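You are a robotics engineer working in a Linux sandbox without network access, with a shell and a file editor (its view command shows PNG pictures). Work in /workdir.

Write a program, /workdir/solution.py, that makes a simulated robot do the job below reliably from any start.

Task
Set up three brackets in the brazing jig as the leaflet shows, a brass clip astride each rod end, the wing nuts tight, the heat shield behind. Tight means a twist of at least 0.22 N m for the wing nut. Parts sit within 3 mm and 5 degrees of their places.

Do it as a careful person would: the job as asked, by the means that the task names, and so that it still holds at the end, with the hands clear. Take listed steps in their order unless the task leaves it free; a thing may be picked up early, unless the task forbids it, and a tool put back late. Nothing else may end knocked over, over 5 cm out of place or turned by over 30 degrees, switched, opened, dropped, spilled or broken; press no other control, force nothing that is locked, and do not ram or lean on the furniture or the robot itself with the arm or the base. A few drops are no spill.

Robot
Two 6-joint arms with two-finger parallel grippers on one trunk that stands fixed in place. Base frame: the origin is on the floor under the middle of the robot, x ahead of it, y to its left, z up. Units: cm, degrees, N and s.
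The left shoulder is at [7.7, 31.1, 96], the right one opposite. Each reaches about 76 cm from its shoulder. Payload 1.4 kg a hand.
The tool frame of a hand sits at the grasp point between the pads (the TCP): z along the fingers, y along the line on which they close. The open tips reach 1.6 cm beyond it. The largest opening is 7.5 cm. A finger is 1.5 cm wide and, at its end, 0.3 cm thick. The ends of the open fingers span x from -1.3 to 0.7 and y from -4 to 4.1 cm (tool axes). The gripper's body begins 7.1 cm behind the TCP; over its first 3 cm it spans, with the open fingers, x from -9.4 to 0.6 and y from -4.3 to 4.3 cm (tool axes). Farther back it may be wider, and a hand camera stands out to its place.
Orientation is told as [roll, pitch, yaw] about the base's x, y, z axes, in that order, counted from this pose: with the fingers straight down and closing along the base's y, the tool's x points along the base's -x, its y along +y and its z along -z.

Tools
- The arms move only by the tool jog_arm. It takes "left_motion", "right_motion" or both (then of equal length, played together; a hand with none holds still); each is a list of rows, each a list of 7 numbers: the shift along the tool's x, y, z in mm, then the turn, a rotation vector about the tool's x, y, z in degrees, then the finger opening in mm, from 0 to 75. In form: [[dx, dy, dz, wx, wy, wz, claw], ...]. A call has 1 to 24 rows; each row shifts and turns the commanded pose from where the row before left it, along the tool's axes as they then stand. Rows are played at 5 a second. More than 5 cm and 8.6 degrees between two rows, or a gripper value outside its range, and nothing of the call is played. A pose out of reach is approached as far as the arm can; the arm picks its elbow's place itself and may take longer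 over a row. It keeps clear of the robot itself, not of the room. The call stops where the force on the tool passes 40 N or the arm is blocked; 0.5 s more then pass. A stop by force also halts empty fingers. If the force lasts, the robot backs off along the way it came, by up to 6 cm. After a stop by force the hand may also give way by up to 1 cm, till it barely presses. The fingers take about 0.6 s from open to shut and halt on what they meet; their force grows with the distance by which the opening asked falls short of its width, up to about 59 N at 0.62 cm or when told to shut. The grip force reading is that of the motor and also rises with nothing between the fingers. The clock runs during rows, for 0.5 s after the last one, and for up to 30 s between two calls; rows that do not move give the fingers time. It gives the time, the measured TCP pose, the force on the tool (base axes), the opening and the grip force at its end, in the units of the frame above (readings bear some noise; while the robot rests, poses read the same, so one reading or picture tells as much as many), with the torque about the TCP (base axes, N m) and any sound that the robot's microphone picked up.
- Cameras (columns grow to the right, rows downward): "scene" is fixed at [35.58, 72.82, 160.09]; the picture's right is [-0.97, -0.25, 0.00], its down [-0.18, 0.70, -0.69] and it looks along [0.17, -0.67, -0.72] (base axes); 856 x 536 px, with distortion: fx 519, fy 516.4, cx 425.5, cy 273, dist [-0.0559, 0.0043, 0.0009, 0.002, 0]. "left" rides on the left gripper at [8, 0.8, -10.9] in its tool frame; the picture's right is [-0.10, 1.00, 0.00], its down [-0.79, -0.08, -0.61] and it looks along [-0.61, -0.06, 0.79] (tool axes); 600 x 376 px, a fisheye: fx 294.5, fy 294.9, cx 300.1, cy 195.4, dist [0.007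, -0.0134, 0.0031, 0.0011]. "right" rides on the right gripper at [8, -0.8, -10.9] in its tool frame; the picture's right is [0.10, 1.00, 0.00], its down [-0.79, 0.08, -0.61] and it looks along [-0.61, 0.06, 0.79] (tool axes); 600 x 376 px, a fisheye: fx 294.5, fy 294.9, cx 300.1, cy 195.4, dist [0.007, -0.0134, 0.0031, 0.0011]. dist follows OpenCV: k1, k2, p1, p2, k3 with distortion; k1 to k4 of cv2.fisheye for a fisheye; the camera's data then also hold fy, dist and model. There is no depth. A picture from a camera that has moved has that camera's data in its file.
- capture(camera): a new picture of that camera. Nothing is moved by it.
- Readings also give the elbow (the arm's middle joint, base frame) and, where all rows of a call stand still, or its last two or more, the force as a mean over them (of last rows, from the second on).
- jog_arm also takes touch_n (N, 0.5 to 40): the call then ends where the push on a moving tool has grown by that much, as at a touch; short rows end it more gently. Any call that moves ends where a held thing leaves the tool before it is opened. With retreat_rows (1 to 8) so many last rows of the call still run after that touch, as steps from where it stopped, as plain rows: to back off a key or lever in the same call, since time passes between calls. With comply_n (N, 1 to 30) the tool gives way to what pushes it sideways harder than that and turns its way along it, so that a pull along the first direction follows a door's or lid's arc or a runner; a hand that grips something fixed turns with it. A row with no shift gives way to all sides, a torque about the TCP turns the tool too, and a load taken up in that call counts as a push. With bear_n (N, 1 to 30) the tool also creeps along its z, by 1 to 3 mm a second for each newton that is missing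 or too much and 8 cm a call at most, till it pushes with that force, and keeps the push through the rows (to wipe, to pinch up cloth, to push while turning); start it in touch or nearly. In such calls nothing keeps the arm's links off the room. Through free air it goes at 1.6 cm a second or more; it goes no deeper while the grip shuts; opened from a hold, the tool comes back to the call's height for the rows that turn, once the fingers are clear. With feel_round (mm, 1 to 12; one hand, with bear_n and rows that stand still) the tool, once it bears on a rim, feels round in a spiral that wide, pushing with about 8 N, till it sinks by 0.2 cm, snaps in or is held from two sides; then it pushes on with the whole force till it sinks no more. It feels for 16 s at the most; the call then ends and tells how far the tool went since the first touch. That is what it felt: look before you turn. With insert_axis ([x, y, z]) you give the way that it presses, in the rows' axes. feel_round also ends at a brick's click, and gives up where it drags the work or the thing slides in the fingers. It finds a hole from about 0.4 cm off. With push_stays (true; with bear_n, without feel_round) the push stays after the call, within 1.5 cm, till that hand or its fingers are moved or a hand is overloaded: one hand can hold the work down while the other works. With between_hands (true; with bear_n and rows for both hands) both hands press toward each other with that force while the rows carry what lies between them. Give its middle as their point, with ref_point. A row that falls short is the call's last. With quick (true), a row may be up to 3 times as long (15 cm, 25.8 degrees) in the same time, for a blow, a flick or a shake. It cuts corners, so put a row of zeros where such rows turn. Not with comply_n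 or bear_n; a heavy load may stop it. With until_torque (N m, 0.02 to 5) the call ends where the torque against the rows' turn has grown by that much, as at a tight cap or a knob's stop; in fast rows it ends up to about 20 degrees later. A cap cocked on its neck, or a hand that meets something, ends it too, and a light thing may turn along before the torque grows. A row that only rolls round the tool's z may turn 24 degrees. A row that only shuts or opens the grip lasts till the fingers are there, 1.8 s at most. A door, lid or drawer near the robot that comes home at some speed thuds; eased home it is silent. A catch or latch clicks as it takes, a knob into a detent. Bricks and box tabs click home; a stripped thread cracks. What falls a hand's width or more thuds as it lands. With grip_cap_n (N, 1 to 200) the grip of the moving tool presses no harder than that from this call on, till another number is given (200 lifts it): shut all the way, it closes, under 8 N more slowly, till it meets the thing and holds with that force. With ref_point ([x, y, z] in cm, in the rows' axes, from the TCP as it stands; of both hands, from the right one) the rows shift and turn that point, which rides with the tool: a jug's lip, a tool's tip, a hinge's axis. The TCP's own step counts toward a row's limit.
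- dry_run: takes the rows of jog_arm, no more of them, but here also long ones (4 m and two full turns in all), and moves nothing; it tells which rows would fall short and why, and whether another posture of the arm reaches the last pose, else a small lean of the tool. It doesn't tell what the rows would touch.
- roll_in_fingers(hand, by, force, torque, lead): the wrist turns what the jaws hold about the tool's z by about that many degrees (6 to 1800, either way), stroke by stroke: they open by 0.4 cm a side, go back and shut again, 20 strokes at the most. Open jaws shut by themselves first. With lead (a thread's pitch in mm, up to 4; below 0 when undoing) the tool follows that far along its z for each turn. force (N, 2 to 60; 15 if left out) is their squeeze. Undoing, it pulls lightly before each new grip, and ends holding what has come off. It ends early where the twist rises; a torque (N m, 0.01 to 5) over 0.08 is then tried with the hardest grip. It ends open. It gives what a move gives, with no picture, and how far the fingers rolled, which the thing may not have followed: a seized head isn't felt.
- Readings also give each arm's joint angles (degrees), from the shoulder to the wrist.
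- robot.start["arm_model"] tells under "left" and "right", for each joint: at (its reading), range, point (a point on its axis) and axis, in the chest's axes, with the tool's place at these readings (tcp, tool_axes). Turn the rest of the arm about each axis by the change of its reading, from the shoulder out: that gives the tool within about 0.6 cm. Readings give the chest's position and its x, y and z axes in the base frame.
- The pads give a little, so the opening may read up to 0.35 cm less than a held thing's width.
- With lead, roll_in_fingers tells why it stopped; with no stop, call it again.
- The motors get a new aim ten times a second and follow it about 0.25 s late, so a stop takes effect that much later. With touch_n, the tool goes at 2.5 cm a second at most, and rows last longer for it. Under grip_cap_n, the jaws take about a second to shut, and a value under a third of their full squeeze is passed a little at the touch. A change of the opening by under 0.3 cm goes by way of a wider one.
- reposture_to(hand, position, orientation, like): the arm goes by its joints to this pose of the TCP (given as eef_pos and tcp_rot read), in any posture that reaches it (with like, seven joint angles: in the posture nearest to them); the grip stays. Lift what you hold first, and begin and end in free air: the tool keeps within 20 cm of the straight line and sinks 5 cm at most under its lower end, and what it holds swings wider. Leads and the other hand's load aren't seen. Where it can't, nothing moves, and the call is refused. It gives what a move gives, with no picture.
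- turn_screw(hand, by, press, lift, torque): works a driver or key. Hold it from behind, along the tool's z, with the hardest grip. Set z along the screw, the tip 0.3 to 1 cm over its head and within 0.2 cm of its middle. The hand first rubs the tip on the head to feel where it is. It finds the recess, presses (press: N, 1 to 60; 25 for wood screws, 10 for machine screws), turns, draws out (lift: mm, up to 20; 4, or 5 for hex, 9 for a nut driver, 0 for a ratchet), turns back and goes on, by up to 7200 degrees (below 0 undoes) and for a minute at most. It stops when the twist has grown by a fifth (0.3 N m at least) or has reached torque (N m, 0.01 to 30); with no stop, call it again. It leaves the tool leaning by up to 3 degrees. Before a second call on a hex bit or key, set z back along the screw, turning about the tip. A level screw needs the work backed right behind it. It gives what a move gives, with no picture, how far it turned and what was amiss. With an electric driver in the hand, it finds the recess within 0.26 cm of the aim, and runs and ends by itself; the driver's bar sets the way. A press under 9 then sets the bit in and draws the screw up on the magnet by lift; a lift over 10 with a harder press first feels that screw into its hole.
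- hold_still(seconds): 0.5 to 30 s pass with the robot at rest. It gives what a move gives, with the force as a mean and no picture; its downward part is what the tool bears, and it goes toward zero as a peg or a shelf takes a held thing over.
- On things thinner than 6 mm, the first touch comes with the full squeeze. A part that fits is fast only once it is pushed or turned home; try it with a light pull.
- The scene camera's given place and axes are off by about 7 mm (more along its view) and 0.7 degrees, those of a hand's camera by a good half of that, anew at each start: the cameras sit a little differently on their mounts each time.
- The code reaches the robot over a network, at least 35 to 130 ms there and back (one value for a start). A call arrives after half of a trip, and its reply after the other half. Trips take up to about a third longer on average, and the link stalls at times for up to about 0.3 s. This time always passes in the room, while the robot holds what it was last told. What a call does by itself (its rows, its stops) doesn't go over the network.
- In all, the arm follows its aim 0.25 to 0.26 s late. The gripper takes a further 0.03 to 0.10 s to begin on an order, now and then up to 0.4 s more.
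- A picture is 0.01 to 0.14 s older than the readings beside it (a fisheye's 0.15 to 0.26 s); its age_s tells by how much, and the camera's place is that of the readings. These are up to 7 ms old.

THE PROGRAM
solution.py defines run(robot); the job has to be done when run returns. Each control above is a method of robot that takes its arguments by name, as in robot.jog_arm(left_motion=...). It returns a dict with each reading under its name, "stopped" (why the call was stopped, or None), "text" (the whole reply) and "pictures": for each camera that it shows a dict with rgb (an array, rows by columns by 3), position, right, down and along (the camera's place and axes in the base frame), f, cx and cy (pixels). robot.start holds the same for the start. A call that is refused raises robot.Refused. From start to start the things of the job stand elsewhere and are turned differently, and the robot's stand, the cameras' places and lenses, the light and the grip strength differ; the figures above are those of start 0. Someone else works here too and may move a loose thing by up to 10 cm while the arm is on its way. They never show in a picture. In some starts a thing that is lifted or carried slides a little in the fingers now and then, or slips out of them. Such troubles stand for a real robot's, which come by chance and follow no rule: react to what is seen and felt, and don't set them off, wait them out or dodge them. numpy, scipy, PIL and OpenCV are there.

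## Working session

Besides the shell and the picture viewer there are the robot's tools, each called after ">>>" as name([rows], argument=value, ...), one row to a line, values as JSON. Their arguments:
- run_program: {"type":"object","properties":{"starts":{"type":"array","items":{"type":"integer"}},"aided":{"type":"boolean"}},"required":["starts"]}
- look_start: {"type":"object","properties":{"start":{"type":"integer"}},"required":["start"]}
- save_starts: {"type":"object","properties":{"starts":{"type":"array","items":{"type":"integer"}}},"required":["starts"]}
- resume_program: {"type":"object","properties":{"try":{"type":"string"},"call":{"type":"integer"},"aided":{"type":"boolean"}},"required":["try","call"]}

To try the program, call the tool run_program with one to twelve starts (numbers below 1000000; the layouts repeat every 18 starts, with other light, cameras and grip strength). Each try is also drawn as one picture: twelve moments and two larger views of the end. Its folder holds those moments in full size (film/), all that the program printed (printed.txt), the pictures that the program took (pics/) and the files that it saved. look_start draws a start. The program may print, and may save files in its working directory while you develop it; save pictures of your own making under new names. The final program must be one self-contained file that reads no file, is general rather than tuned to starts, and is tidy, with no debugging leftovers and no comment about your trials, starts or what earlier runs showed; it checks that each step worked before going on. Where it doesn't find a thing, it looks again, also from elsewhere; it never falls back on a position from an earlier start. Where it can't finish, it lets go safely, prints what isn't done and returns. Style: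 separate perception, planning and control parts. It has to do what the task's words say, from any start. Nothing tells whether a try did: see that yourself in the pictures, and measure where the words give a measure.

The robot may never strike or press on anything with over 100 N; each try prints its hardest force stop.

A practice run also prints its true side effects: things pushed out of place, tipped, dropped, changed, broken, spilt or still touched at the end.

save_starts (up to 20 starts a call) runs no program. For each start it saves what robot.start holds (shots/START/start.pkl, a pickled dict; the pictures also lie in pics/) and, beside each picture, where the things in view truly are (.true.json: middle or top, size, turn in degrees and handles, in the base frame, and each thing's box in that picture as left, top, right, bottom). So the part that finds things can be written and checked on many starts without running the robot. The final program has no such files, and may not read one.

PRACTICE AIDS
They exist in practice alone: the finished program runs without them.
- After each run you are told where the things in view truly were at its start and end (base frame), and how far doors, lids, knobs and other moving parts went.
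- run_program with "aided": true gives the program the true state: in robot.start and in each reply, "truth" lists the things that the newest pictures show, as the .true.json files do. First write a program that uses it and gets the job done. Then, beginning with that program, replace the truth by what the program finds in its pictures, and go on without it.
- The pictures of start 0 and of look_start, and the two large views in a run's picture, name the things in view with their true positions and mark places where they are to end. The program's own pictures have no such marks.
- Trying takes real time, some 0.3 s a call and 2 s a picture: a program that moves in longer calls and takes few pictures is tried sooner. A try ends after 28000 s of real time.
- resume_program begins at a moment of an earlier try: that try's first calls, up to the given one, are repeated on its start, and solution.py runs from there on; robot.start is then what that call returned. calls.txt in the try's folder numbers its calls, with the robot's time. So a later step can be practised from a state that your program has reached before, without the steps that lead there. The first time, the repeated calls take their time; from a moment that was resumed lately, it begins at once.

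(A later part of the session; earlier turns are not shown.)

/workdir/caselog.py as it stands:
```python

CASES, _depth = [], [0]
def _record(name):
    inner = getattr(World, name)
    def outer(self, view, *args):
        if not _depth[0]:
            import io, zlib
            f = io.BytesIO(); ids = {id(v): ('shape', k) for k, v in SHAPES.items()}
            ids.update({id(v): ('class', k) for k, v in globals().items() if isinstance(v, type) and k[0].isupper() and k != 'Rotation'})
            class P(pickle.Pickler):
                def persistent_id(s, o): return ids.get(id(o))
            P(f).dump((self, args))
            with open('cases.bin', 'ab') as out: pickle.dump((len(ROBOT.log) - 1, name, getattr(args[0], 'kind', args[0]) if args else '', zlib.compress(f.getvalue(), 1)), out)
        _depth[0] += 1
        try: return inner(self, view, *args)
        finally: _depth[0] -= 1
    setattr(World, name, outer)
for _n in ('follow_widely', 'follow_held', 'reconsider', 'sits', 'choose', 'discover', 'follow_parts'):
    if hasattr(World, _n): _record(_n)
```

>>> run_program(starts=[234,236,237,238,239,241,242,243,245,246,247,249])

```text
start 234: the program ran to its end; ended at 3351 s after 1624 calls; force stops 2, the hardest at 42 N; side effects: none; picture: runs/044_start234/film.png
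truly, at the start (base frame, cm): sheet offcut middle [48.7, 35.6, 75.9], turned -91.0 degrees; bent rod middle [68.8, -29.2, 76.2], turned -87.0 degrees; clamp strap middle [57.2, -31.9, 75.6], turned -80.0 degrees; brass clip middle [48.7, 26.3, 75.3], turned -93.0 degrees; brass clip middle [48.4, 21.5, 75.3], turned -100.0 degrees; sheet offcut middle [56.7, 35.2, 75.9], turned -96.0 degrees; bent rod middle [69.1, -37.4, 76.2], turned -90.0 degrees; clamp strap middle [58.0, -44.6, 75.6], turned 112.0 degrees; brass clip middle [56.2, 25.9, 75.3], turned -86.0 degrees; brass clip middle [55.9, 21.1, 75.3], turned -93.0 degrees; sheet offcut middle [64.6, 34.8, 75.9], turned -92.0 degrees; bent rod middle [69.4, -45.6, 76.2], turned -86.0 degrees; clamp strap middle [48.6, -53.5, 74.7], turned 149.0 degrees; brass clip middle [63.7, 25.5, 75.3], turned -79.0 degrees; brass clip middle [63.4, 20.7, 75.3], turned -86.0 degrees; heat shield middle [72.9, 29.3, 78.7], turned -93.0 degrees
truly, at the end (base frame, cm): sheet offcut middle [54.4, -17.2, 82.1], turned -90.0 degrees; bent rod middle [60.5, -17.1, 82.5], turned -90.0 degrees; clamp strap middle [60.7, -17.1, 83.1], turned -90.0 degrees; brass clip middle [49.4, 26.1, 75.3], turned -98.0 degrees; brass clip middle [55.8, -14.7, 82.6], turned -90.0 degrees; sheet offcut middle [54.4, -5.6, 82.1], turned -89.0 degrees; bent rod middle [69.1, -37.4, 76.2], turned -90.0 degrees; clamp strap middle [58.0, -44.6, 75.6], turned 112.0 degrees; brass clip middle [56.6, 25.6, 75.3], turned -86.0 degrees; brass clip middle [55.8, -19.5, 82.6], turned -90.0 degrees; sheet offcut middle [52.0, -4.2, 82.4], turned -88.0 degrees; bent rod middle [69.4, -45.6, 76.2], turned -86.0 degrees; clamp strap middle [48.6, -53.5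, 74.7], turned 149.0 degrees; brass clip middle [64.0, 25.2, 75.3], turned -80.0 degrees; brass clip middle [63.8, 20.4, 75.3], turned -86.0 degrees; heat shield middle [69.6, -5.5, 85.0], turned -90.0 degrees
Not done: the middle bracket, from its sheet on: a sheet lies out of reach.
Not done: the left bracket, from its sheet on: a sheet lies out of reach.
real 6198 cpu 1018 calls 1625

start 236: the program ran to its end; ended at 2008 s after 1228 calls; force stops 1, the hardest at 41 N; side effects: none; picture: runs/044_start236/film.png
truly, at the start (base frame, cm): sheet offcut middle [31.5, 34.2, 75.9], turned -87.0 degrees; bent rod middle [51.2, -29.1, 76.2], turned -89.0 degrees; clamp strap middle [26.7, -35.3, 75.1], turned -91.0 degrees; brass clip middle [32.1, 24.9, 75.3], turned -89.0 degrees; brass clip middle [32.1, 20.1, 75.3], turned -96.0 degrees; sheet offcut middle [39.5, 34.3, 75.9], turned -92.0 degrees; bent rod middle [51.2, -37.3, 76.2], turned -92.0 degrees; clamp strap middle [30.2, -52.9, 74.7], turned -33.0 degrees; brass clip middle [39.6, 25.0, 75.3], turned -82.0 degrees; brass clip middle [39.6, 20.2, 75.3], turned -89.0 degrees; sheet offcut middle [47.5, 34.4, 75.9], turned -88.0 degrees; bent rod middle [51.3, -45.5, 76.2], turned -88.0 degrees; clamp strap middle [64.5, -31.9, 74.7], turned -54.0 degrees; brass clip middle [47.1, 25.1, 75.3], turned -75.0 degrees; brass clip middle [47.1, 20.3, 75.3], turned -82.0 degrees; heat shield middle [56.0, 29.4, 78.7], turned -89.0 degrees
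truly, at the end (base frame, cm): sheet offcut middle [39.4, -17.2, 82.1], turned -89.0 degrees; bent rod middle [45.5, 5.9, 82.5], turned -90.0 degrees; clamp strap middle [45.5, -17.1, 83.1], turned -88.0 degrees; brass clip middle [40.6, -3.1, 82.6], turned -90.0 degrees; brass clip middle [40.5, -7.9, 82.6], turned -90.0 degrees; sheet offcut middle [39.4, -5.6, 82.1], turned -89.0 degrees; bent rod middle [45.5, -17.1, 82.5], turned -90.0 degrees; clamp strap middle [45.7, 5.9, 83.1], turned 91.0 degrees; brass clip middle [40.7, -14.7, 82.6], turned -89.0 degrees; brass clip middle [40.5, -19.5, 82.6], turned -89.0 degrees; sheet offcut middle [39.4, 5.8, 82.1], turned -89.0 degrees; bent rod middle [45.5, -5.6, 82.5], turned -91.0 degrees; clamp strap middle [45.6, -5.6, 83.1], turned -91.0 degrees; brass clip middle [40.6, 3.5, 82.6], turned -90.0 degrees; brass clip middle [40.7, 8.2, 82.6], turned -90.0 degrees; heat shield middle [54.6, -5.5, 85.0], turned -90.0 degrees
The three brackets are set up, the nuts are tight and the shield stands behind them.
real 3628 cpu 225 calls 1229

start 237: the program ran to its end; ended at 2244 s after 1414 calls; force stops 0; side effects: none; picture: runs/044_start237/film.png
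truly, at the start (base frame, cm): sheet offcut middle [38.5, 33.9, 75.9], turned -88.0 degrees; bent rod middle [57.5, -30.4, 76.2], turned -89.0 degrees; clamp strap middle [51.0, -56.6, 74.7], turned 161.0 degrees; brass clip middle [39.0, 24.6, 75.3], turned -90.0 degrees; brass clip middle [39.1, 19.8, 75.3], turned -97.0 degrees; sheet offcut middle [46.5, 34.0, 75.9], turned -93.0 degrees; bent rod middle [57.5, -38.6, 76.2], turned -92.0 degrees; clamp strap middle [67.9, -18.8, 74.7], turned -6.0 degrees; brass clip middle [46.5, 24.7, 75.3], turned -83.0 degrees; brass clip middle [46.6, 19.9, 75.3], turned -90.0 degrees; sheet offcut middle [54.5, 34.1, 75.9], turned -89.0 degrees; bent rod middle [57.5, -46.8, 76.2], turned -89.0 degrees; clamp strap middle [43.8, -50.2, 75.3], turned 90.0 degrees; brass clip middle [54.0, 24.7, 75.3], turned -76.0 degrees; heat shield middle [63.0, 29.0, 78.7], turned -90.0 degrees; wing nut middle [37.6, -31.1, 75.9], turned -90.0 degrees
truly, at the end (base frame, cm): sheet offcut middle [44.4, -17.2, 82.1], turned -89.0 degrees; bent rod middle [50.5, 5.9, 82.5], turned -91.0 degrees; clamp strap middle [50.5, -5.5, 83.1], turned -90.0 degrees; brass clip middle [45.5, -8.0, 82.6], turned -91.0 degrees; brass clip middle [45.6, -19.5, 82.6], turned -91.0 degrees; sheet offcut middle [44.4, -5.7, 82.1], turned -90.0 degrees; bent rod middle [50.5, -5.6, 82.5], turned -91.0 degrees; clamp strap middle [50.5, -17.1, 83.1], turned 89.0 degrees; brass clip middle [45.7, -3.2, 82.6], turned -91.0 degrees; brass clip middle [45.5, -14.6, 82.6], turned -90.0 degrees; sheet offcut middle [44.4, 5.9, 82.1], turned -89.0 degrees; bent rod middle [50.5, -17.1, 82.5], turned -91.0 degrees; clamp strap middle [50.7, 6.0, 83.1],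 turned 91.0 degrees; brass clip middle [45.7, 8.4, 82.6], turned -90.0 degrees; brass clip middle [45.6, 3.5, 82.6], turned -90.0 degrees; heat shield middle [59.6, -5.5, 85.0], turned -90.0 degrees
The three brackets are set up, the nuts are tight and the shield stands behind them.
real 3918 cpu 246 calls 1415

start 238: the program ran to its end; ended at 2191 s after 1203 calls; force stops 0; side effects: none; picture: runs/044_start238/film.png
truly, at the start (base frame, cm): sheet offcut middle [43.3, 31.1, 75.9], turned -91.0 degrees; bent rod middle [62.4, -34.8, 76.2], turned -90.0 degrees; clamp strap middle [70.7, -25.9, 74.7], turned 86.0 degrees; brass clip middle [43.3, 21.8, 75.3], turned -93.0 degrees; brass clip middle [43.0, 17.0, 75.3], turned -100.0 degrees; sheet offcut middle [51.3, 30.6, 75.9], turned -96.0 degrees; bent rod middle [62.3, -43.0, 76.2], turned -93.0 degrees; clamp strap middle [50.1, -42.8, 75.6], turned -4.0 degrees; brass clip middle [50.8, 21.4, 75.3], turned -86.0 degrees; brass clip middle [50.5, 16.6, 75.3], turned -93.0 degrees; sheet offcut middle [59.3, 30.2, 75.9], turned -92.0 degrees; bent rod middle [62.2, -51.2, 76.2], turned -89.0 degrees; clamp strap middle [50.6, -47.7, 75.6], turned 157.0 degrees; brass clip middle [58.3, 20.9, 75.3], turned -79.0 degrees; brass clip middle [58.0, 16.1, 75.3], turned -86.0 degrees; heat shield middle [67.5, 24.6, 78.7], turned -93.0 degrees
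truly, at the end (base frame, cm): sheet offcut middle [49.4, -22.2, 82.1], turned -90.0 degrees; bent rod middle [55.5, -10.6, 82.5], turned -90.0 degrees; clamp strap middle [55.6, -22.1, 83.1], turned 91.0 degrees; brass clip middle [50.7, -13.0, 82.6], turned -90.0 degrees; brass clip middle [50.8, -24.5, 82.6], turned -90.0 degrees; sheet offcut middle [49.4, -10.7, 82.1], turned -90.0 degrees; bent rod middle [55.5, -22.1, 82.5], turned -90.0 degrees; clamp strap middle [55.5, -10.5, 83.1], turned 92.0 degrees; brass clip middle [50.6, -8.1, 82.6], turned -89.0 degrees; brass clip middle [50.7, -19.7, 82.6], turned -92.0 degrees; sheet offcut middle [49.4, 0.8, 82.1], turned -90.0 degrees; bent rod middle [55.5, 0.9, 82.5], turned -90.0 degrees; clamp strap middle [55.6, 0.9, 83.1], turned 91.0 degrees; brass clip middle [50.7, 3.3, 82.6], turned -89.0 degrees; brass clip middle [50.8, -1.5, 82.6], turned -90.0 degrees; heat shield middle [64.6, -10.5, 85.0], turned -90.0 degrees
Not done: the left bracket, from its nut on: no further nut was found.
Not done: the middle bracket, from its nut on: no further nut was found.
Not done: the right bracket, from its nut on: no further nut was found.
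real 3892 cpu 547 calls 1204

start 239: the program ran to its end; ended at 2204 s after 1189 calls; force stops 0; side effects: none; picture: runs/044_start239/film.png
truly, at the start (base frame, cm): sheet offcut middle [48.3, 35.9, 75.9], turned -87.0 degrees; bent rod middle [68.8, -29.7, 76.2], turned -90.0 degrees; clamp strap middle [46.2, -55.5, 74.7], turned 110.0 degrees; brass clip middle [48.9, 26.6, 75.3], turned -89.0 degrees; brass clip middle [48.9, 21.8, 75.3], turned -96.0 degrees; sheet offcut middle [56.3, 36.0, 75.9], turned -92.0 degrees; bent rod middle [68.6, -37.9, 76.2], turned -93.0 degrees; clamp strap middle [59.2, -56.5, 74.7], turned 0.0 degrees; brass clip middle [56.4, 26.7, 75.3], turned -82.0 degrees; sheet offcut middle [64.3, 36.0, 75.9], turned -88.0 degrees; bent rod middle [68.5, -46.1, 76.2], turned -90.0 degrees; clamp strap middle [54.2, -37.1, 75.6], turned 119.0 degrees; brass clip middle [63.9, 26.7, 75.3], turned -75.0 degrees; heat shield middle [72.8, 31.0, 78.7], turned -89.0 degrees; wing nut middle [48.1, -30.2, 75.9], turned 32.0 degrees; wing nut middle [48.8, -37.5, 75.9], turned -71.0 degrees
truly, at the end (base frame, cm): sheet offcut middle [54.4, -17.2, 82.1], turned -90.0 degrees; bent rod middle [60.5, 5.9, 82.5], turned -90.0 degrees; clamp strap middle [60.7, -17.1, 83.1], turned 91.0 degrees; brass clip middle [55.6, -19.5, 82.6], turned -90.0 degrees; brass clip middle [47.4, 22.0, 75.4], turned -106.0 degrees; sheet offcut middle [54.4, -5.7, 82.1], turned -90.0 degrees; bent rod middle [60.5, -5.6, 82.5], turned -90.0 degrees; clamp strap middle [59.2, -56.5, 74.7], turned 0.0 degrees; brass clip middle [55.6, -14.7, 82.6], turned -90.0 degrees; brass clip middle [55.7, 3.4, 82.6], turned -90.0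 degrees; sheet offcut middle [54.4, 5.8, 82.1], turned -89.0 degrees; bent rod middle [60.5, -17.1, 82.5], turned -90.0 degrees; clamp strap middle [60.6, -5.6, 83.1], turned 91.0 degrees; brass clip middle [55.7, -3.2, 82.6], turned -90.0 degrees; brass clip middle [55.7, -7.9, 82.6], turned -90.0 degrees; heat shield middle [69.6, -5.6, 85.0], turned -90.0 degrees
Not done: the left bracket, from its clip on: a clip lies out of reach.
real 3898 cpu 461 calls 1190

start 241: the program ran to its end; ended at 2453 s after 1489 calls; force stops 1, the hardest at 40 N; side effects: none; picture: runs/044_start241/film.png
truly, at the start (base frame, cm): sheet offcut middle [46.0, 35.4, 75.9], turned -87.0 degrees; bent rod middle [61.5, -29.2, 76.2], turned -87.0 degrees; clamp strap middle [70.5, -21.2, 74.7], turned 172.0 degrees; brass clip middle [46.7, 26.1, 75.3], turned -89.0 degrees; brass clip middle [46.8, 21.3, 75.3], turned -96.0 degrees; sheet offcut middle [53.9, 35.6, 75.9], turned -92.0 degrees; bent rod middle [61.9, -37.4, 76.2], turned -90.0 degrees; clamp strap middle [43.9, -55.5, 74.7], turned -134.0 degrees; brass clip middle [54.2, 26.3, 75.3], turned -82.0 degrees; brass clip middle [54.3, 21.5, 75.3], turned -89.0 degrees; sheet offcut middle [61.9, 35.8, 75.9], turned -88.0 degrees; bent rod middle [62.2, -45.6, 76.2], turned -86.0 degrees; clamp strap middle [51.5, -43.2, 75.6], turned -127.0 degrees; brass clip middle [61.7, 26.5, 75.3], turned -75.0 degrees; brass clip middle [61.8, 21.7, 75.3], turned -82.0 degrees; heat shield middle [70.6, 30.9, 78.7], turned -89.0 degrees
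truly, at the end (base frame, cm): sheet offcut middle [49.4, -17.2, 82.1], turned -89.0 degrees; bent rod middle [55.5, 5.9, 82.5], turned -90.0 degrees; clamp strap middle [55.6, -17.1, 83.1], turned -91.0 degrees; brass clip middle [50.5, -19.4, 82.6], turned -91.0 degrees; brass clip middle [50.5, -8.0, 82.6], turned -89.0 degrees; sheet offcut middle [49.4, -5.7, 82.1], turned -89.0 degrees; bent rod middle [55.5, -5.6, 82.5], turned -90.0 degrees; clamp strap middle [55.7, -5.6, 83.1], turned -89.0 degrees; brass clip middle [50.5, -3.2, 82.6], turned -91.0 degrees; brass clip middle [50.5, -14.6, 82.6], turned -91.0 degrees; sheet offcut middle [49.4, 5.8, 82.1], turned -89.0 degrees; bent rod middle [55.5, -17.1, 82.5], turned -91.0 degrees; clamp strap middle [55.5, 5.9, 83.1], turned -89.0 degrees; brass clip middle [50.7, 3.5, 82.6], turned -89.0 degrees; brass clip middle [50.5, 8.4, 82.6], turned -90.0 degrees; heat shield middle [64.6, -5.6, 85.0], turned -90.0 degrees
Not done: the rod board, it is not back in its place.
real 4284 cpu 278 calls 1490

start 242: the program ran to its end; ended at 2197 s after 1292 calls; force stops 0; side effects: none; picture: runs/044_start242/film.png
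truly, at the start (base frame, cm): sheet offcut middle [36.5, 33.6, 75.9], turned -88.0 degrees; bent rod middle [57.3, -30.9, 76.2], turned -93.0 degrees; clamp strap middle [45.3, -48.4, 75.6], turned 123.0 degrees; brass clip middle [37.1, 24.3, 75.3], turned -90.0 degrees; brass clip middle [37.1, 19.5, 75.3], turned -97.0 degrees; sheet offcut middle [44.5, 33.6, 75.9], turned -93.0 degrees; bent rod middle [56.7, -39.1, 76.2], turned -96.0 degrees; clamp strap middle [36.8, -8.6, 74.7], turned -72.0 degrees; brass clip middle [44.6, 24.3, 75.3], turned -83.0 degrees; brass clip middle [44.6, 19.5, 75.3], turned -90.0 degrees; sheet offcut middle [52.5, 33.7, 75.9], turned -89.0 degrees; bent rod middle [56.2, -47.3, 76.2], turned -92.0 degrees; clamp strap middle [43.1, -55.8, 74.7], turned -158.0 degrees; brass clip middle [52.1, 24.4, 75.3], turned -76.0 degrees; brass clip middle [52.1, 19.6, 75.3], turned -83.0 degrees; heat shield middle [61.0, 28.6, 78.7], turned -90.0 degrees
truly, at the end (base frame, cm): sheet offcut middle [44.4, -17.2, 82.1], turned -89.0 degrees; bent rod middle [50.5, -5.6, 82.5], turned -91.0 degrees; clamp strap middle [50.7, 6.0, 83.1], turned 89.0 degrees; brass clip middle [45.6, -7.9, 82.6], turned -91.0 degrees; brass clip middle [45.4, -14.7, 82.6], turned -90.0 degrees; sheet offcut middle [44.4, -5.6, 82.1], turned -89.0 degrees; bent rod middle [50.5, -17.1, 82.5], turned -90.0 degrees; clamp strap middle [50.7, -17.1, 83.1], turned -89.0 degrees; brass clip middle [45.5, 3.5, 82.6], turned -90.0 degrees; brass clip middle [45.5, -19.5, 82.6], turned -90.0 degrees; sheet offcut middle [44.4, 5.8, 82.1], turned -89.0 degrees; bent rod middle [50.5, 5.9, 82.5], turned -90.0 degrees; clamp strap middle [50.7, -5.5, 83.1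], turned -92.0 degrees; brass clip middle [45.8, -3.1, 82.6], turned -91.0 degrees; brass clip middle [45.5, 8.3, 82.6], turned -90.0 degrees; heat shield middle [59.6, -5.5, 85.0], turned -90.0 degrees
The three brackets are set up, the nuts are tight and the shield stands behind them.
real 3718 cpu 239 calls 1293

start 243: the program ran to its end; ended at 2072 s after 1076 calls; force stops 0; side effects: none; picture: runs/044_start243/film.png
truly, at the start (base frame, cm): sheet offcut middle [40.4, 33.6, 75.9], turned -89.0 degrees; bent rod middle [56.3, -29.5, 76.2], turned -86.0 degrees; clamp strap middle [36.7, -54.9, 74.7], turned -25.0 degrees; brass clip middle [40.7, 24.3, 75.3], turned -91.0 degrees; brass clip middle [40.6, 19.5, 75.3], turned -98.0 degrees; sheet offcut middle [48.3, 33.5, 75.9], turned -94.0 degrees; bent rod middle [56.8, -37.7, 76.2], turned -89.0 degrees; clamp strap middle [44.4, -35.4, 75.6], turned -88.0 degrees; brass clip middle [48.2, 24.2, 75.3], turned -84.0 degrees; brass clip middle [48.1, 19.4, 75.3], turned -91.0 degrees; sheet offcut middle [56.4, 33.4, 75.9], turned -90.0 degrees; bent rod middle [57.3, -45.9, 76.2], turned -85.0 degrees; clamp strap middle [67.4, -32.2, 75.0], turned -93.0 degrees; brass clip middle [55.7, 24.1, 75.3], turned -77.0 degrees; heat shield middle [64.8, 28.1, 78.7], turned -91.0 degrees; wing nut middle [36.5, -31.4, 75.9], turned -87.0 degrees
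truly, at the end (base frame, cm): sheet offcut middle [44.4, -17.2, 82.1], turned -89.0 degrees; bent rod middle [50.5, 5.9, 82.5], turned -90.0 degrees; clamp strap middle [50.5, -17.0, 83.1], turned 91.0 degrees; brass clip middle [45.7, -8.0, 82.6], turned -90.0 degrees; brass clip middle [45.6, -19.5, 82.6], turned -91.0 degrees; sheet offcut middle [44.4, -5.7, 82.1], turned -89.0 degrees; bent rod middle [50.5, -5.6, 82.5], turned -90.0 degrees; clamp strap middle [50.7, 5.9, 83.1], turned -90.0 degrees; brass clip middle [45.9, -3.3, 82.6], turned -89.0 degrees; brass clip middle [45.7, -14.7, 82.6], turned -90.0 degrees; sheet offcut middle [44.4, 5.8, 82.1], turned -90.0 degrees; bent rod middle [50.5, -17.1, 82.5], turned -90.0 degrees; clamp strap middle [67.4, -32.2, 75.0], turned -93.0 degrees; brass clip middle [45.4, 8.3, 82.6], turned -90.0 degrees; brass clip middle [45.7, 3.5, 82.6], turned -90.0 degrees; heat shield middle [59.6, -5.5, 85.0], turned -90.0 degrees
Not done: the middle bracket, from its clip on: a clip lies out of reach.
real 3765 cpu 459 calls 1077

start 245: the program ran to its end; ended at 2232 s after 975 calls; force stops 0; side effects: none; picture: runs/044_start245/film.png
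truly, at the start (base frame, cm): sheet offcut middle [44.8, 39.7, 75.9], turned -91.0 degrees; bent rod middle [64.1, -23.9, 76.2], turned -87.0 degrees; clamp strap middle [54.0, -29.1, 75.6], turned -121.0 degrees; brass clip middle [44.8, 30.4, 75.3], turned -93.0 degrees; brass clip middle [44.5, 25.6, 75.3], turned -100.0 degrees; sheet offcut middle [52.8, 39.2, 75.9], turned -96.0 degrees; bent rod middle [64.4, -32.1, 76.2], turned -90.0 degrees; clamp strap middle [41.8, -48.9, 74.7], turned 22.0 degrees; brass clip middle [52.2, 30.0, 75.3], turned -86.0 degrees; brass clip middle [52.0, 25.2, 75.3], turned -93.0 degrees; sheet offcut middle [60.8, 38.8, 75.9], turned -92.0 degrees; bent rod middle [64.7, -40.3, 76.2], turned -87.0 degrees; clamp strap middle [53.3, -50.6, 74.7], turned 158.0 degrees; brass clip middle [59.7, 29.5, 75.3], turned -79.0 degrees; brass clip middle [59.5, 24.7, 75.3], turned -86.0 degrees; heat shield middle [68.9, 33.2, 78.7], turned -93.0 degrees
truly, at the end (base frame, cm): sheet offcut middle [49.4, -12.2, 82.1], turned -90.0 degrees; bent rod middle [55.5, -0.6, 82.5], turned -91.0 degrees; clamp strap middle [55.6, -0.6, 83.1], turned -89.0 degrees; brass clip middle [50.6, -2.9, 82.6], turned -90.0 degrees; brass clip middle [50.7, -9.7, 82.6], turned -90.0 degrees; sheet offcut middle [49.4, -0.7, 82.1], turned -89.0 degrees; bent rod middle [55.5, -12.1, 82.5], turned -90.0 degrees; clamp strap middle [55.7, -12.1, 83.1], turned 91.0 degrees; brass clip middle [50.8, 1.8, 82.6], turned -90.0 degrees; brass clip middle [50.5, -14.5, 82.6], turned -90.0 degrees; sheet offcut middle [62.6, 39.1, 75.7], turned -93.0 degrees; bent rod middle [64.7, -40.3, 76.2], turned -87.0 degrees; clamp strap middle [53.3, -50.6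, 74.7], turned 158.0 degrees; brass clip middle [59.8, 29.8, 75.3], turned -79.0 degrees; brass clip middle [59.7, 25.0, 75.3], turned -85.0 degrees; heat shield middle [64.6, -0.7, 85.0], turned -90.0 degrees
Not done: the left bracket, from its sheet on: a sheet lies out of reach.
real 4191 cpu 735 calls 976

start 246: the program ran to its end; ended at 1948 s after 1224 calls; force stops 0; side effects: none; picture: runs/044_start246/film.png
truly, at the start (base frame, cm): sheet offcut middle [48.2, 41.3, 75.9], turned -90.0 degrees; bent rod middle [63.6, -24.3, 76.2], turned -90.0 degrees; clamp strap middle [40.7, -13.5, 74.7], turned -73.0 degrees; brass clip middle [48.4, 32.0, 75.3], turned -92.0 degrees; brass clip middle [48.2, 27.2, 75.3], turned -99.0 degrees; sheet offcut middle [56.2, 41.0, 75.9], turned -95.0 degrees; bent rod middle [63.5, -32.5, 76.2], turned -93.0 degrees; clamp strap middle [49.9, -49.1, 74.7], turned 157.0 degrees; brass clip middle [55.9, 31.7, 75.3], turned -85.0 degrees; sheet offcut middle [64.2, 40.7, 75.9], turned -91.0 degrees; bent rod middle [63.4, -40.7, 76.2], turned -89.0 degrees; clamp strap middle [39.1, -32.0, 75.1], turned -91.0 degrees; heat shield middle [72.5, 35.2, 78.7], turned -92.0 degrees; wing nut middle [43.8, -24.8, 75.9], turned -91.0 degrees; wing nut middle [43.7, -32.3, 75.9], turned -71.0 degrees; wing nut middle [41.8, -40.9, 75.9], turned 13.0 degrees
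truly, at the end (base frame, cm): sheet offcut middle [49.4, -12.2, 82.1], turned -90.0 degrees; bent rod middle [55.5, -12.1, 82.5], turned -90.0 degrees; clamp strap middle [55.6, -0.6, 83.1], turned -89.0 degrees; brass clip middle [50.5, -3.0, 82.6], turned -90.0 degrees; brass clip middle [50.8, -9.6, 82.6], turned -89.0 degrees; sheet offcut middle [49.4, -0.7, 82.1], turned -89.0 degrees; bent rod middle [55.5, 10.9, 82.5], turned -90.0 degrees; clamp strap middle [55.6, 10.9, 83.1], turned 91.0 degrees; brass clip middle [50.6, -14.5, 82.6], turned -90.0 degrees; brass clip middle [50.5, 1.8, 82.6], turned -90.0 degrees; sheet offcut middle [49.4, 10.8, 82.1], turned -89.0 degrees; bent rod middle [55.5, -0.6, 82.5], turned -90.0 degrees; clamp strap middle [55.6, -12.1, 83.1], turned -90.0 degrees; brass clip middle [50.5, 13.3, 82.6], turned -90.0 degrees; brass clip middle [50.6, 8.4, 82.6], turned -90.0 degrees; heat shield middle [64.6, -0.5, 85.0], turned -90.0 degrees
The three brackets are set up, the nuts are tight and the shield stands behind them.
real 3422 cpu 211 calls 1225

start 247: the program ran to its end; ended at 2362 s after 1426 calls; force stops 0; side effects: none; picture: runs/044_start247/film.png
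truly, at the start (base frame, cm): sheet offcut middle [45.1, 45.5, 75.9], turned -91.0 degrees; bent rod middle [62.5, -20.4, 76.2], turned -89.0 degrees; clamp strap middle [71.3, -11.7, 74.7], turned 57.0 degrees; brass clip middle [45.2, 36.2, 75.3], turned -93.0 degrees; brass clip middle [45.0, 31.4, 75.3], turned -100.0 degrees; sheet offcut middle [53.1, 45.2, 75.9], turned -96.0 degrees; bent rod middle [62.5, -28.6, 76.2], turned -92.0 degrees; clamp strap middle [50.9, -43.7, 75.2], turned -80.0 degrees; brass clip middle [52.7, 35.9, 75.3], turned -86.0 degrees; sheet offcut middle [61.1, 44.8, 75.9], turned -92.0 degrees; bent rod middle [62.5, -36.8, 76.2], turned -88.0 degrees; clamp strap middle [36.8, -40.9, 74.7], turned 100.0 degrees; brass clip middle [60.2, 35.5, 75.3], turned -79.0 degrees; heat shield middle [69.3, 39.3, 78.7], turned -93.0 degrees; wing nut middle [42.6, -21.1, 75.9], turned -90.0 degrees; wing nut middle [42.6, -28.6, 75.9], turned -70.0 degrees
truly, at the end (base frame, cm): sheet offcut middle [49.4, -7.2, 82.1], turned -89.0 degrees; bent rod middle [55.5, 4.4, 82.5], turned -90.0 degrees; clamp strap middle [55.7, -7.0, 83.1], turned 88.0 degrees; brass clip middle [50.5, -9.4, 82.6], turned -90.0 degrees; brass clip middle [50.7, -4.6, 82.6], turned -90.0 degrees; sheet offcut middle [49.4, 4.3, 82.1], turned -90.0 degrees; bent rod middle [55.5, -7.1, 82.5], turned -91.0 degrees; clamp strap middle [55.5, 4.3, 83.1], turned -90.0 degrees; brass clip middle [50.6, 6.8, 82.6], turned -90.0 degrees; brass clip middle [50.8, 2.0, 82.6], turned -90.0 degrees; sheet offcut middle [49.4, 15.8, 82.1], turned -90.0 degrees; bent rod middle [55.5, 15.9, 82.5], turned -91.0 degrees; clamp strap middle [55.7, 15.9, 83.1], turned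 -90.0 degrees; brass clip middle [50.7, 13.5, 82.6], turned -91.0 degrees; brass clip middle [50.6, 18.4, 82.6], turned -90.0 degrees; heat shield middle [64.6, 4.5, 85.0], turned -90.0 degrees
The three brackets are set up, the nuts are tight and the shield stands behind them.
real 4054 cpu 262 calls 1427

start 249: the program ran to its end; ended at 2227 s after 1341 calls; force stops 0; side effects: none; picture: runs/044_start249/film.png
truly, at the start (base frame, cm): sheet offcut middle [46.5, 28.0, 75.9], turned -87.0 degrees; bent rod middle [67.5, -35.4, 76.2], turned -89.0 degrees; clamp strap middle [48.2, -57.6, 74.7], turned -6.0 degrees; brass clip middle [47.2, 18.7, 75.3], turned -89.0 degrees; brass clip middle [47.3, 13.9, 75.3], turned -96.0 degrees; sheet offcut middle [54.5, 28.1, 75.9], turned -92.0 degrees; bent rod middle [67.5, -43.6, 76.2], turned -92.0 degrees; clamp strap middle [54.0, -50.7, 75.6], turned 139.0 degrees; brass clip middle [54.7, 18.8, 75.3], turned -82.0 degrees; brass clip middle [54.8, 14.0, 75.3], turned -89.0 degrees; sheet offcut middle [62.5, 28.3, 75.9], turned -88.0 degrees; bent rod middle [67.5, -51.8, 76.2], turned -88.0 degrees; clamp strap middle [45.5, -24.9, 74.7], turned -151.0 degrees; brass clip middle [62.2, 18.9, 75.3], turned -75.0 degrees; heat shield middle [71.1, 23.3, 78.7], turned -89.0 degrees; wing nut middle [47.6, -36.1, 75.9], turned -90.0 degrees
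truly, at the end (base frame, cm): sheet offcut middle [54.4, -22.2, 82.1], turned -90.0 degrees; bent rod middle [60.5, 0.9, 82.5], turned -90.0 degrees; clamp strap middle [60.6, -10.6, 83.1], turned 92.0 degrees; brass clip middle [55.5, -13.0, 82.6], turned -90.0 degrees; brass clip middle [55.7, -24.5, 82.6], turned -91.0 degrees; sheet offcut middle [54.4, -10.7, 82.1], turned -90.0 degrees; bent rod middle [60.5, -10.6, 82.5], turned -90.0 degrees; clamp strap middle [60.7, 0.9, 83.1], turned 91.0 degrees; brass clip middle [55.7, -8.2, 82.6], turned -90.0 degrees; brass clip middle [55.7, -19.7, 82.6], turned -90.0 degrees; sheet offcut middle [54.4, 0.8, 82.1], turned -90.0 degrees; bent rod middle [60.5, -22.1, 82.5], turned -90.0 degrees; clamp strap middle [60.7, -22.1, 83.1], turned 90.0 degrees; brass clip middle [55.6, -1.5, 82.6], turned -90.0 degrees; brass clip middle [55.7, 3.3, 82.6], turned -90.0 degrees; heat shield middle [69.6, -10.5, 85.0], turned -90.0 degrees
The three brackets are set up, the nuts are tight and the shield stands behind them.
real 3929 cpu 218 calls 1342
```

```bash
cd /workdir; cat build.sh; wc -l src/*; ls; grep -n "note(\|save(" src/*.py | wc -l
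```

```text
#!/bin/bash
# build.sh x1.py : dev build;  build.sh : final build
cd /workdir
if [ -n "$1" ]; then cat src/[a-z]_*.py > solution.py; echo >> solution.py; echo "def run_job(robot): return _job(robot)
_job = globals().get('run')" >> solution.py; cat "$@" devlog.py caselog.py >> solution.py; else cat src/[a-z]_*.py > solution.py; fi
python3 -m py_compile solution.py && wc -l solution.py
   234 src/a_geometry.py
   212 src/b_models.py
   285 src/c_vision.py
   182 src/d_belief.py
   459 src/e_world.py
   530 src/f_planning.py
   264 src/g_control.py
   434 src/h_job.py
   370 src/i_job.py
  2970 total
__pycache__
bak
build.sh
cal.pkl
cams0.pkl
caselog.py
cases.py
ctl.pkl
dev.py
devlog.py
e.py
ed.py
fing.pkl
jig1.pkl
jig3.pkl
jigs.pkl
lib0.py
live
looks.py
mkstate.py
mont.py
notes.py
old
ov.py
pf.pkl
pf2.pkl
pics
pv.py
replay.py
rp.py
runs
s.py
shots
sim0.py
solution.py
src
st.py
start0
t22.py
t30.py
t31.py
t40.py
t41.py
t42.py
t43.py
t44.py
t45.py
t46.py
t47.py
t48.py
t49.py
t50.py
t51.py
t52.py
t53.py
t54.py
t55.py
t56.py
t57.py
t58.py
t59.py
t60.py
t61.py
t62.py
t63.py
t64.py
t65.py
t66.py
t67.py
t68.py
t69.py
v
x9.py
xa.py
xb.py
xc.py
xd.py
44
```

```bash
cd /workdir; cat src/i_job.py
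```

```text
# =============================================================================
# Control: the wing nuts, the heat shield and the whole job
# =============================================================================

class Tightener:
    """Turns one wing nut stroke by stroke, with the hand swinging round the stud."""

    TORQUE = 0.5
    LIFT = 2.0

    def __init__(self, world, scout, nut):
        self.world, self.scout, self.nut = world, scout, nut
        self.seat, self.height = seats("nut")[nut.seat], THREAD
        self.sweep = best_sweep(world, nut, carry(world.jig.pose @ self.seat, np.zeros(3)))
        if self.sweep is None:
            raise Trouble("a nut is out of reach")
        self.arm, self.slips = scout.arms[self.sweep.side], 0

    def gauge(self):
        """See how high the nut is over its seat. Tells if it was seen on its stud."""
        jig, nut = self.world.jig, self.nut
        poses = [jig.pose @ self.seat @ flat_pose(0, 0, max(self.height, 0), yaw) for yaw in range(0, 180, 15)]
        seen = self.world.choose(self.scout.look(self.arm), nut, poses, spread_of(0.1, 4.0))
        *aside, height = (inverse(jig.pose @ self.seat) @ nut.pose)[:3, 3]
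        note("nut", pose_step(inverse(jig.pose @ self.seat) @ nut.pose), tilt_of(nut.pose))
        seen = seen and np.linalg.norm(aside) < 0.25
        if seen:
            self.height = height
        return seen

    def grip(self, azimuth, lift=0.0):
        foot = carry(self.world.jig.pose @ self.seat, (max(self.height, 0.1) + lift) * Z)
        return nut_grip(foot, azimuth, self.sweep.tilt)

    def way_to(self, azimuth, step, lift=0.0):
        now = yaw_of(self.arm.tool @ pose(turn=DOWN))
        return [self.grip(angle, lift) for angle in np.linspace(now, azimuth, 2 + int(abs(now - azimuth) / step))]

    def twist(self, azimuth, step, torque, claw=None, **options):
        """Swing to an azimuth. Tells if the nut stopped the hand."""
        arm = self.arm
        arm.swing(self.way_to(azimuth, step)[1:], claw, until_torque=torque, **options)
        note("stroke", arm.hand.opening, yaw_of(arm.tool @ pose(turn=DOWN)), arm.reply[arm.side + "_moment"][2])
        return "torque grew" in arm.stop

    def stroke(self, first, last, torque):
        """Grip, swing, let go and come back. Tells if the nut held out against the torque twice.

        Where the fingers have slid off the wings, they meet them at another angle the next time.
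        """
        arm = self.arm
        arm.resync(8)
        arm.reach(self.grip(first + self.slips % 3 * (last - first) / 4))
        firm = self.twist(last, 12, torque, 0.0, quick=True) and self.twist(last, 5, torque)
        slipped = arm.hand.opening < 0.2
        self.slips = self.slips + 1 if slipped else 0
        self.height += 0.0004 * (last - first)
        arm.set_claw(NUT_OPENING)
        back = self.way_to(first, 18, self.LIFT)
        arm.swing([between(arm.tool, back[0], 0.5), back[0], *back, back[-1]], quick=True)
        return firm and not slipped

    def tighten(self):
        sweep, firm, doubts = self.sweep, False, 0
        self.scout.use(sweep.side).travel(self.grip(sweep.first, self.LIFT), NUT_OPENING)
        for count in range(45):
            if firm or count % 4 == 0:
                seen = self.gauge()
                if firm and seen and self.height < 0.15:
                    return
                doubts += firm or not seen
                if doubts > 3:
                    break
            firm = self.stroke(sweep.first, sweep.last, self.TORQUE)
        raise Trouble("a nut would not run down tight")

    def slacken(self):
        """Back the nut off till it no longer clamps its strap."""
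        sweep = self.sweep
        self.scout.use(sweep.side).travel(self.grip(sweep.last, self.LIFT), NUT_OPENING)
        for _ in range(8):
            self.stroke(sweep.last, sweep.first, 3 * self.TORQUE)
            if self.gauge() and self.height > 0.06:
                return
        raise Trouble("a nut would not come loose")


class Shielder:
    """Stands the heat shield in the forks."""

    def __init__(self, world, scout, handler):
        self.world, self.scout, self.handler = world, scout, handler

    def right(self, arm, shield, plan):
        """Push a shield that leans in the forks upright with the near finger, so that it drops in."""
        jig = self.world.jig
        first, start = arm.tool, near_tip(arm.tool, 1.3)
        self.world.let_go(shield, jig)
        for share, opening in ((0.3, 2.3), (0.65, 2.8), (1.0, RIGHTING_OPENING)):
            last = jig.pose @ righting_tool(plan.grip, plan.last_lean, opening)
            tool = between(first, last, share)
            tip = start + share * (near_tip(last, opening) - start)
            arm.reach(shifted(tool, tip - near_tip(tool, opening)), 1.5 * Arm.GENTLE, opening)
            note("right", carry(inverse(jig.pose), near_tip(arm.tool, opening)))
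        for _ in range(3):
            short = near_tip(last, opening) - near_tip(arm.tool, opening)
            if short[0] > 0.1:
                arm.creep(short)
        arm.reach(shifted(arm.tool, 3.5 * unit(Z - arm.tool[:3, 2])))
        shield.restart(jig.pose @ seats("shield")[0], spread_of(*PLAY["shield"]))

    def lower(self, arm, shield, lean):
        """Put one end into its fork and push it against the wall there, so that the other end clears its own."""
        jig, end = self.world.jig, 1 if arm.side == "left" else -1
        level, tipped, corner = in_forks(lean), one_end_in_forks(lean, end), end * SHIELD_END * Y
        entry = fork_entry(lean)
        for attempt in range(3):
            self.handler.insert(arm, shield, shifted(tipped, -0.45 * end * Y), entry, Handler.AIMS[attempt:])
            arm.bear_on(jig.pose @ tipped, [(corner, 4 * end * Y - 2 * Z)])
            note("wall", pose_step(inverse(jig.pose @ tipped) @ shield.pose))
            arm.bear_on(jig.pose @ level, [(corner, 3 * end * Y - 1.5 * Z), (-corner, -Z)])
            note("level", pose_step(inverse(jig.pose @ level) @ shield.pose))
            arm.bear_on(jig.pose @ level, [(corner, -0.5 * Z), (-corner, -0.5 * Z)])
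            self.handler.check_hold(arm, shield)
            note("level", pose_step(inverse(jig.pose @ level) @ shield.pose))
            ahead, _, height = (shield.pose - jig.pose @ level)[:3, 3]
            if abs(ahead) < 0.6 and height < 0.5 * entry + 0.1:
                return
            arm.reach(above(arm.hand, shifted(arm.tool, (entry - height + 0.5) * Z), 0.6))
        raise Trouble("the shield would not go into the forks")

    def push_home(self, shield):
        """Push the raised end of a cocked shield off the wall of its fork."""
        world, end = self.world, 1 if shield.local[2, 1] > 0 else -1
        push = end_push(world, shield, end)
        if push is None:
            raise Trouble("the shield is cocked, and its raised end is out of reach")
        arm, touch, inward = self.scout.use(push[0]), inverse(shield.pose) @ push[1], -end * world.jig.pose[:3, 1]
        arm.travel(shifted(shield.pose @ touch, 2.0 * Z - 1.2 * inward), 0.0)
        world.follow(self.scout.look(arm), shield)
        arm.reach(shifted(shield.pose @ touch, -0.6 * inward))
        lap = end * (inverse(world.jig.pose) @ shield.pose)[1, 3]
        joints = arm.hand.readings_for(shifted(shield.pose @ touch, max(lap, 0.2) * inward))[0]
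        aim = joints + arm.give(joints, PAD[0], 2.0 * inward)
        arm.play([*np.linspace(arm.aim, aim, 9)[1:], aim, aim])
        note("push", end, lap, pose_step(inverse(shield.pose @ touch) @ arm.tool))
        arm.reach(shifted(arm.tool, -1.5 * inward))

    def carry_over(self, shield):
        """Take the shield out of its holders and put it into the forks."""
        world, handler = self.world, self.handler
        plan, origin = plan_shield(world, shield, 2.5) or plan_shield(world, shield, 0.5), shield.pose
        if plan is None:
            raise Trouble("the shield is out of reach")
        note("shield", plan.side, plan.grip[:3, 3], plan[2:])
        tool = leaned(shield.pose, plan.first_lean, SHIELD_TOP - 1) @ plan.grip
        arm = handler.pick(shield, Leg(plan.side, Grasp(plan.grip, 1.2, 0.0), tool, 3.0, None, 0.0))
        save(JOBS[-1])
        try:
            self.lower(arm, shield, plan.lean)
        except Trouble:
            if arm.held:
                handler.put_back(arm, shield, origin, tool)
            raise
        if plan.lean > 5:
            self.right(arm, shield, plan)
        else:
            handler.release(arm, shield)
        save(JOBS[-1])

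    def locate(self, shield):
        """See whether the shield stands in the forks or in its holders, first where it was last."""
        world = self.world
        jig, board = world.jig, world.all("sheet board")[0]
        places = [(jig, [seats("shield")[0], cocked(1), cocked(-1)]), (board, [IN_HOLDERS])]
        places.sort(key=lambda place: distance(place[0].pose @ place[1][0], shield.pose))
        for (fixture, poses), turn in itertools.product(places, (-15, 15)):
            view = self.scout.look_at("left", carry(fixture.pose @ poses[0], shield.shape.middle), 24, turn)
            if view and world.recognise(view, shield, fixture, poses, spread_of((0.1, 0.25 if fixture is jig else 1.2, 0.1), 1.0)):
                return fixture
        raise Trouble("the shield stands neither in its holders nor in the forks")

    def set_up(self, shield):
        world, problem = self.world, "the shield would not sit"
        for _ in range(7):
            in_jig = self.locate(shield) is world.jig
            note("shield seen", in_jig, pose_step(shield.local))
            if in_jig and alike("shield", shield.local, seats("shield")[0], 0.28, 2.5):
                shield.seat = 0
                return
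            try:
                if in_jig:
                    self.push_home(shield)
                else:
                    self.carry_over(shield)
            except Trouble as trouble:
                note("trouble", str(trouble))
                problem = str(trouble)
        raise Trouble(problem)


class Job:
    """The steps of the leaflet."""

    def __init__(self, robot):
        self.world = World(robot.start)
        self.arms = {side: Arm(robot, self.world, side) for side in SHOULDERS}
        self.scout = Scout(self.world, self.arms)
        self.handler = Handler(self.world, self.scout)
        self.shielder = Shielder(self.world, self.scout, self.handler)
        self.slider = Slider(self.world, self.scout)
        self.undone, self.cleared, self.tows = {}, [], 0

    def draw_sheet_board(self, ahead):
        """Bring what lies some way ahead of that board's middle within easy reach."""
        board = self.world.all("sheet board")[0]
        self.slider.draw(board, board_shift(self.world, board, ahead))

    def free_strap(self):
        """Make a strap that lies behind the jig easier to take: first draw the board beside it away, then the strap."""
        far = [strap for strap in self.world.loose("strap") if lies_behind(self.world, strap)]
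        if not far:
            return False
        board = self.world.all(Scout.BOARDS[self.scout.side_for(far[0].centre)])[0]
        if board.pose[0, 3] > self.world.jig.pose[0, 3] - 7 and board not in self.cleared:
            self.cleared.append(board)
            self.slider.draw(board, -10.0 * X)
            return True
        self.tows += 1
        return self.tows < 7 and self.slider.tow(far[0])

    def next_move(self, kind, index):
        """A loose part and the first leg of its way to a seat."""
        world, spots, checked = self.world, iter(self.scout.spots(kind)), []
        while True:
            move = next_leg(world, kind, world.jig.pose @ landing(kind, index))
            if move is not None and not is_awkward(world, *move):
                return move
            doubted = [thing for thing in world.loose(kind) if thing not in checked]
            if doubted:
                checked.append(doubted[0])
                self.scout.look_closely(doubted[0])
            elif self.scout.missing(kind) and self.scout.search(kind, spots):
                continue
            elif kind == "strap" and self.free_strap():
                continue
            elif move is not None:
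                return move
            elif not self.scout.search(kind, spots):
                raise Trouble(f"a {kind} lies out of reach" if world.loose(kind) else f"no further {kind} was found")

    def fill(self, kind, index):
        """Bring a part to one seat."""
        save(self)
        for _ in range(10):
            thing, leg = self.next_move(kind, index)
            note("leg", kind, index, leg.side, leg.cost, thing.centre, 180 - tilt_of(leg.tool), leg.grasp.width)
            try:
                self.handler.move(thing, leg, index)
            except Trouble as trouble:
                note("trouble", str(trouble))
                thing.failures += 1
            if thing.seat is not None:
                return thing
            if thing not in self.world.things:
                self.scout.search_near(thing)
        raise Trouble(f"a {kind} would not sit")

    def is_askew(self, strap, side):
        """Whether a look from above shows a strap turned on its seat."""
        seat, view = seats("strap")[strap.seat], self.scout.look_at(side, strap.centre, 15)
        if view:
            self.world.sits(view, strap, seat)
        return not alike("strap", strap.pose, self.world.jig.pose @ seat, 1.0, 3.8)

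    def fasten(self, nut):
        """Tighten a nut. If that has dragged its strap round, back it off, turn the strap back and tighten it again."""
        tightener = Tightener(self.world, self.scout, nut)
        tightener.tighten()
        for _ in range(3):
            strap = next((strap for strap in self.world.all("strap") if strap.seat == nut.seat), None)
            if strap is None:
                raise Trouble("the strap under it is no longer seen")
            if not self.is_askew(strap, tightener.sweep.side):
                return
            with contextlib.suppress(Trouble):
                tightener.slacken()
                self.handler.turn_strap(strap, landing("strap", strap.seat))
            tightener.tighten()

    def step(self, kind):
        """One step of the leaflet, at each station where the steps before it were done."""
        for index, seat in enumerate(seats(kind)):
            station = station_of(seat)
            if station in self.undone or any(thing.seat == index for thing in self.world.all(kind)):
                continue
            try:
                thing = self.fill(kind, index)
                if kind == "nut":
                    save(self)
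                    self.fasten(thing)
                if kind == "sheet" and self.world.loose(kind):
                    self.draw_sheet_board(PEDESTALS[-1] - 1.5)
            except Trouble as trouble:
                self.undone[station] = f"from its {kind} on: {trouble}"

    def inspect(self, *kinds):
        """Look over the stations again; gives the parts that are no longer seen on their seats."""
        world, amiss = self.world, []
        for station, y in STATION_NAMES.items():
            doubted = [thing for thing in world.all(*kinds)
                       if thing.seat is not None and station_of(seats(thing.kind)[thing.seat]) == station]
            for turn in (0, 25):
                view = doubted and self.scout.look_at("left" if y > -1 else "right", carry(world.jig.pose, (-3, y, 1)), 16, turn)
                if view:
                    doubted = [thing for thing in doubted if not world.sits(view, thing, seats(thing.kind)[thing.seat])]
            amiss += doubted
        note("amiss", [thing.kind for thing in amiss])
        return amiss

    def mend_clips(self):
        for _ in range(2):
            amiss = [thing for thing in self.inspect("clip", "strap") if thing.kind == "clip"]
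            if not amiss:
                return
            for clip in amiss:
                clip.seat = None
            self.step("clip")

    def do(self):
        self.scout.survey()
        for kind in ("sheet", "rod", "clip"):
            self.step(kind)
        self.mend_clips()
        self.step("strap")
        self.slider.restore(self.world.all("rod board")[0])
        self.step("nut")
        self.mend_clips()
        save(self)
        try:
            self.draw_sheet_board(IN_HOLDERS[0, 3] + 3.0)
            self.shielder.set_up(self.world.all("shield")[0])
        except Trouble as trouble:
            self.undone["the heat shield"] = str(trouble)
        save(self)
        for thing in self.inspect("sheet", "rod", "clip", "strap"):
            self.undone.setdefault(station_of(seats(thing.kind)[thing.seat]), f"its {thing.kind} seems out of place")

    def tidy(self):
        """Put the boards back and take the hands away."""
        for board in list(self.slider.homes):
            if not self.slider.restore(board):
                self.undone["the " + board.kind] = "it is not back in its place"
        for arm in self.arms.values():
            arm.park()


def run(robot):
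    job = Job(robot)
    for part in (job.do, job.tidy):
        try:
            part()
        except Trouble as trouble:
            job.undone["the job" if part == job.do else "tidying up"] = str(trouble)
    for what, why in job.undone.items():
        print(f"Not done: {what}, {why}.")
    if not job.undone:
        print("The three brackets are set up, the nuts are tight and the shield stands behind them.")
```

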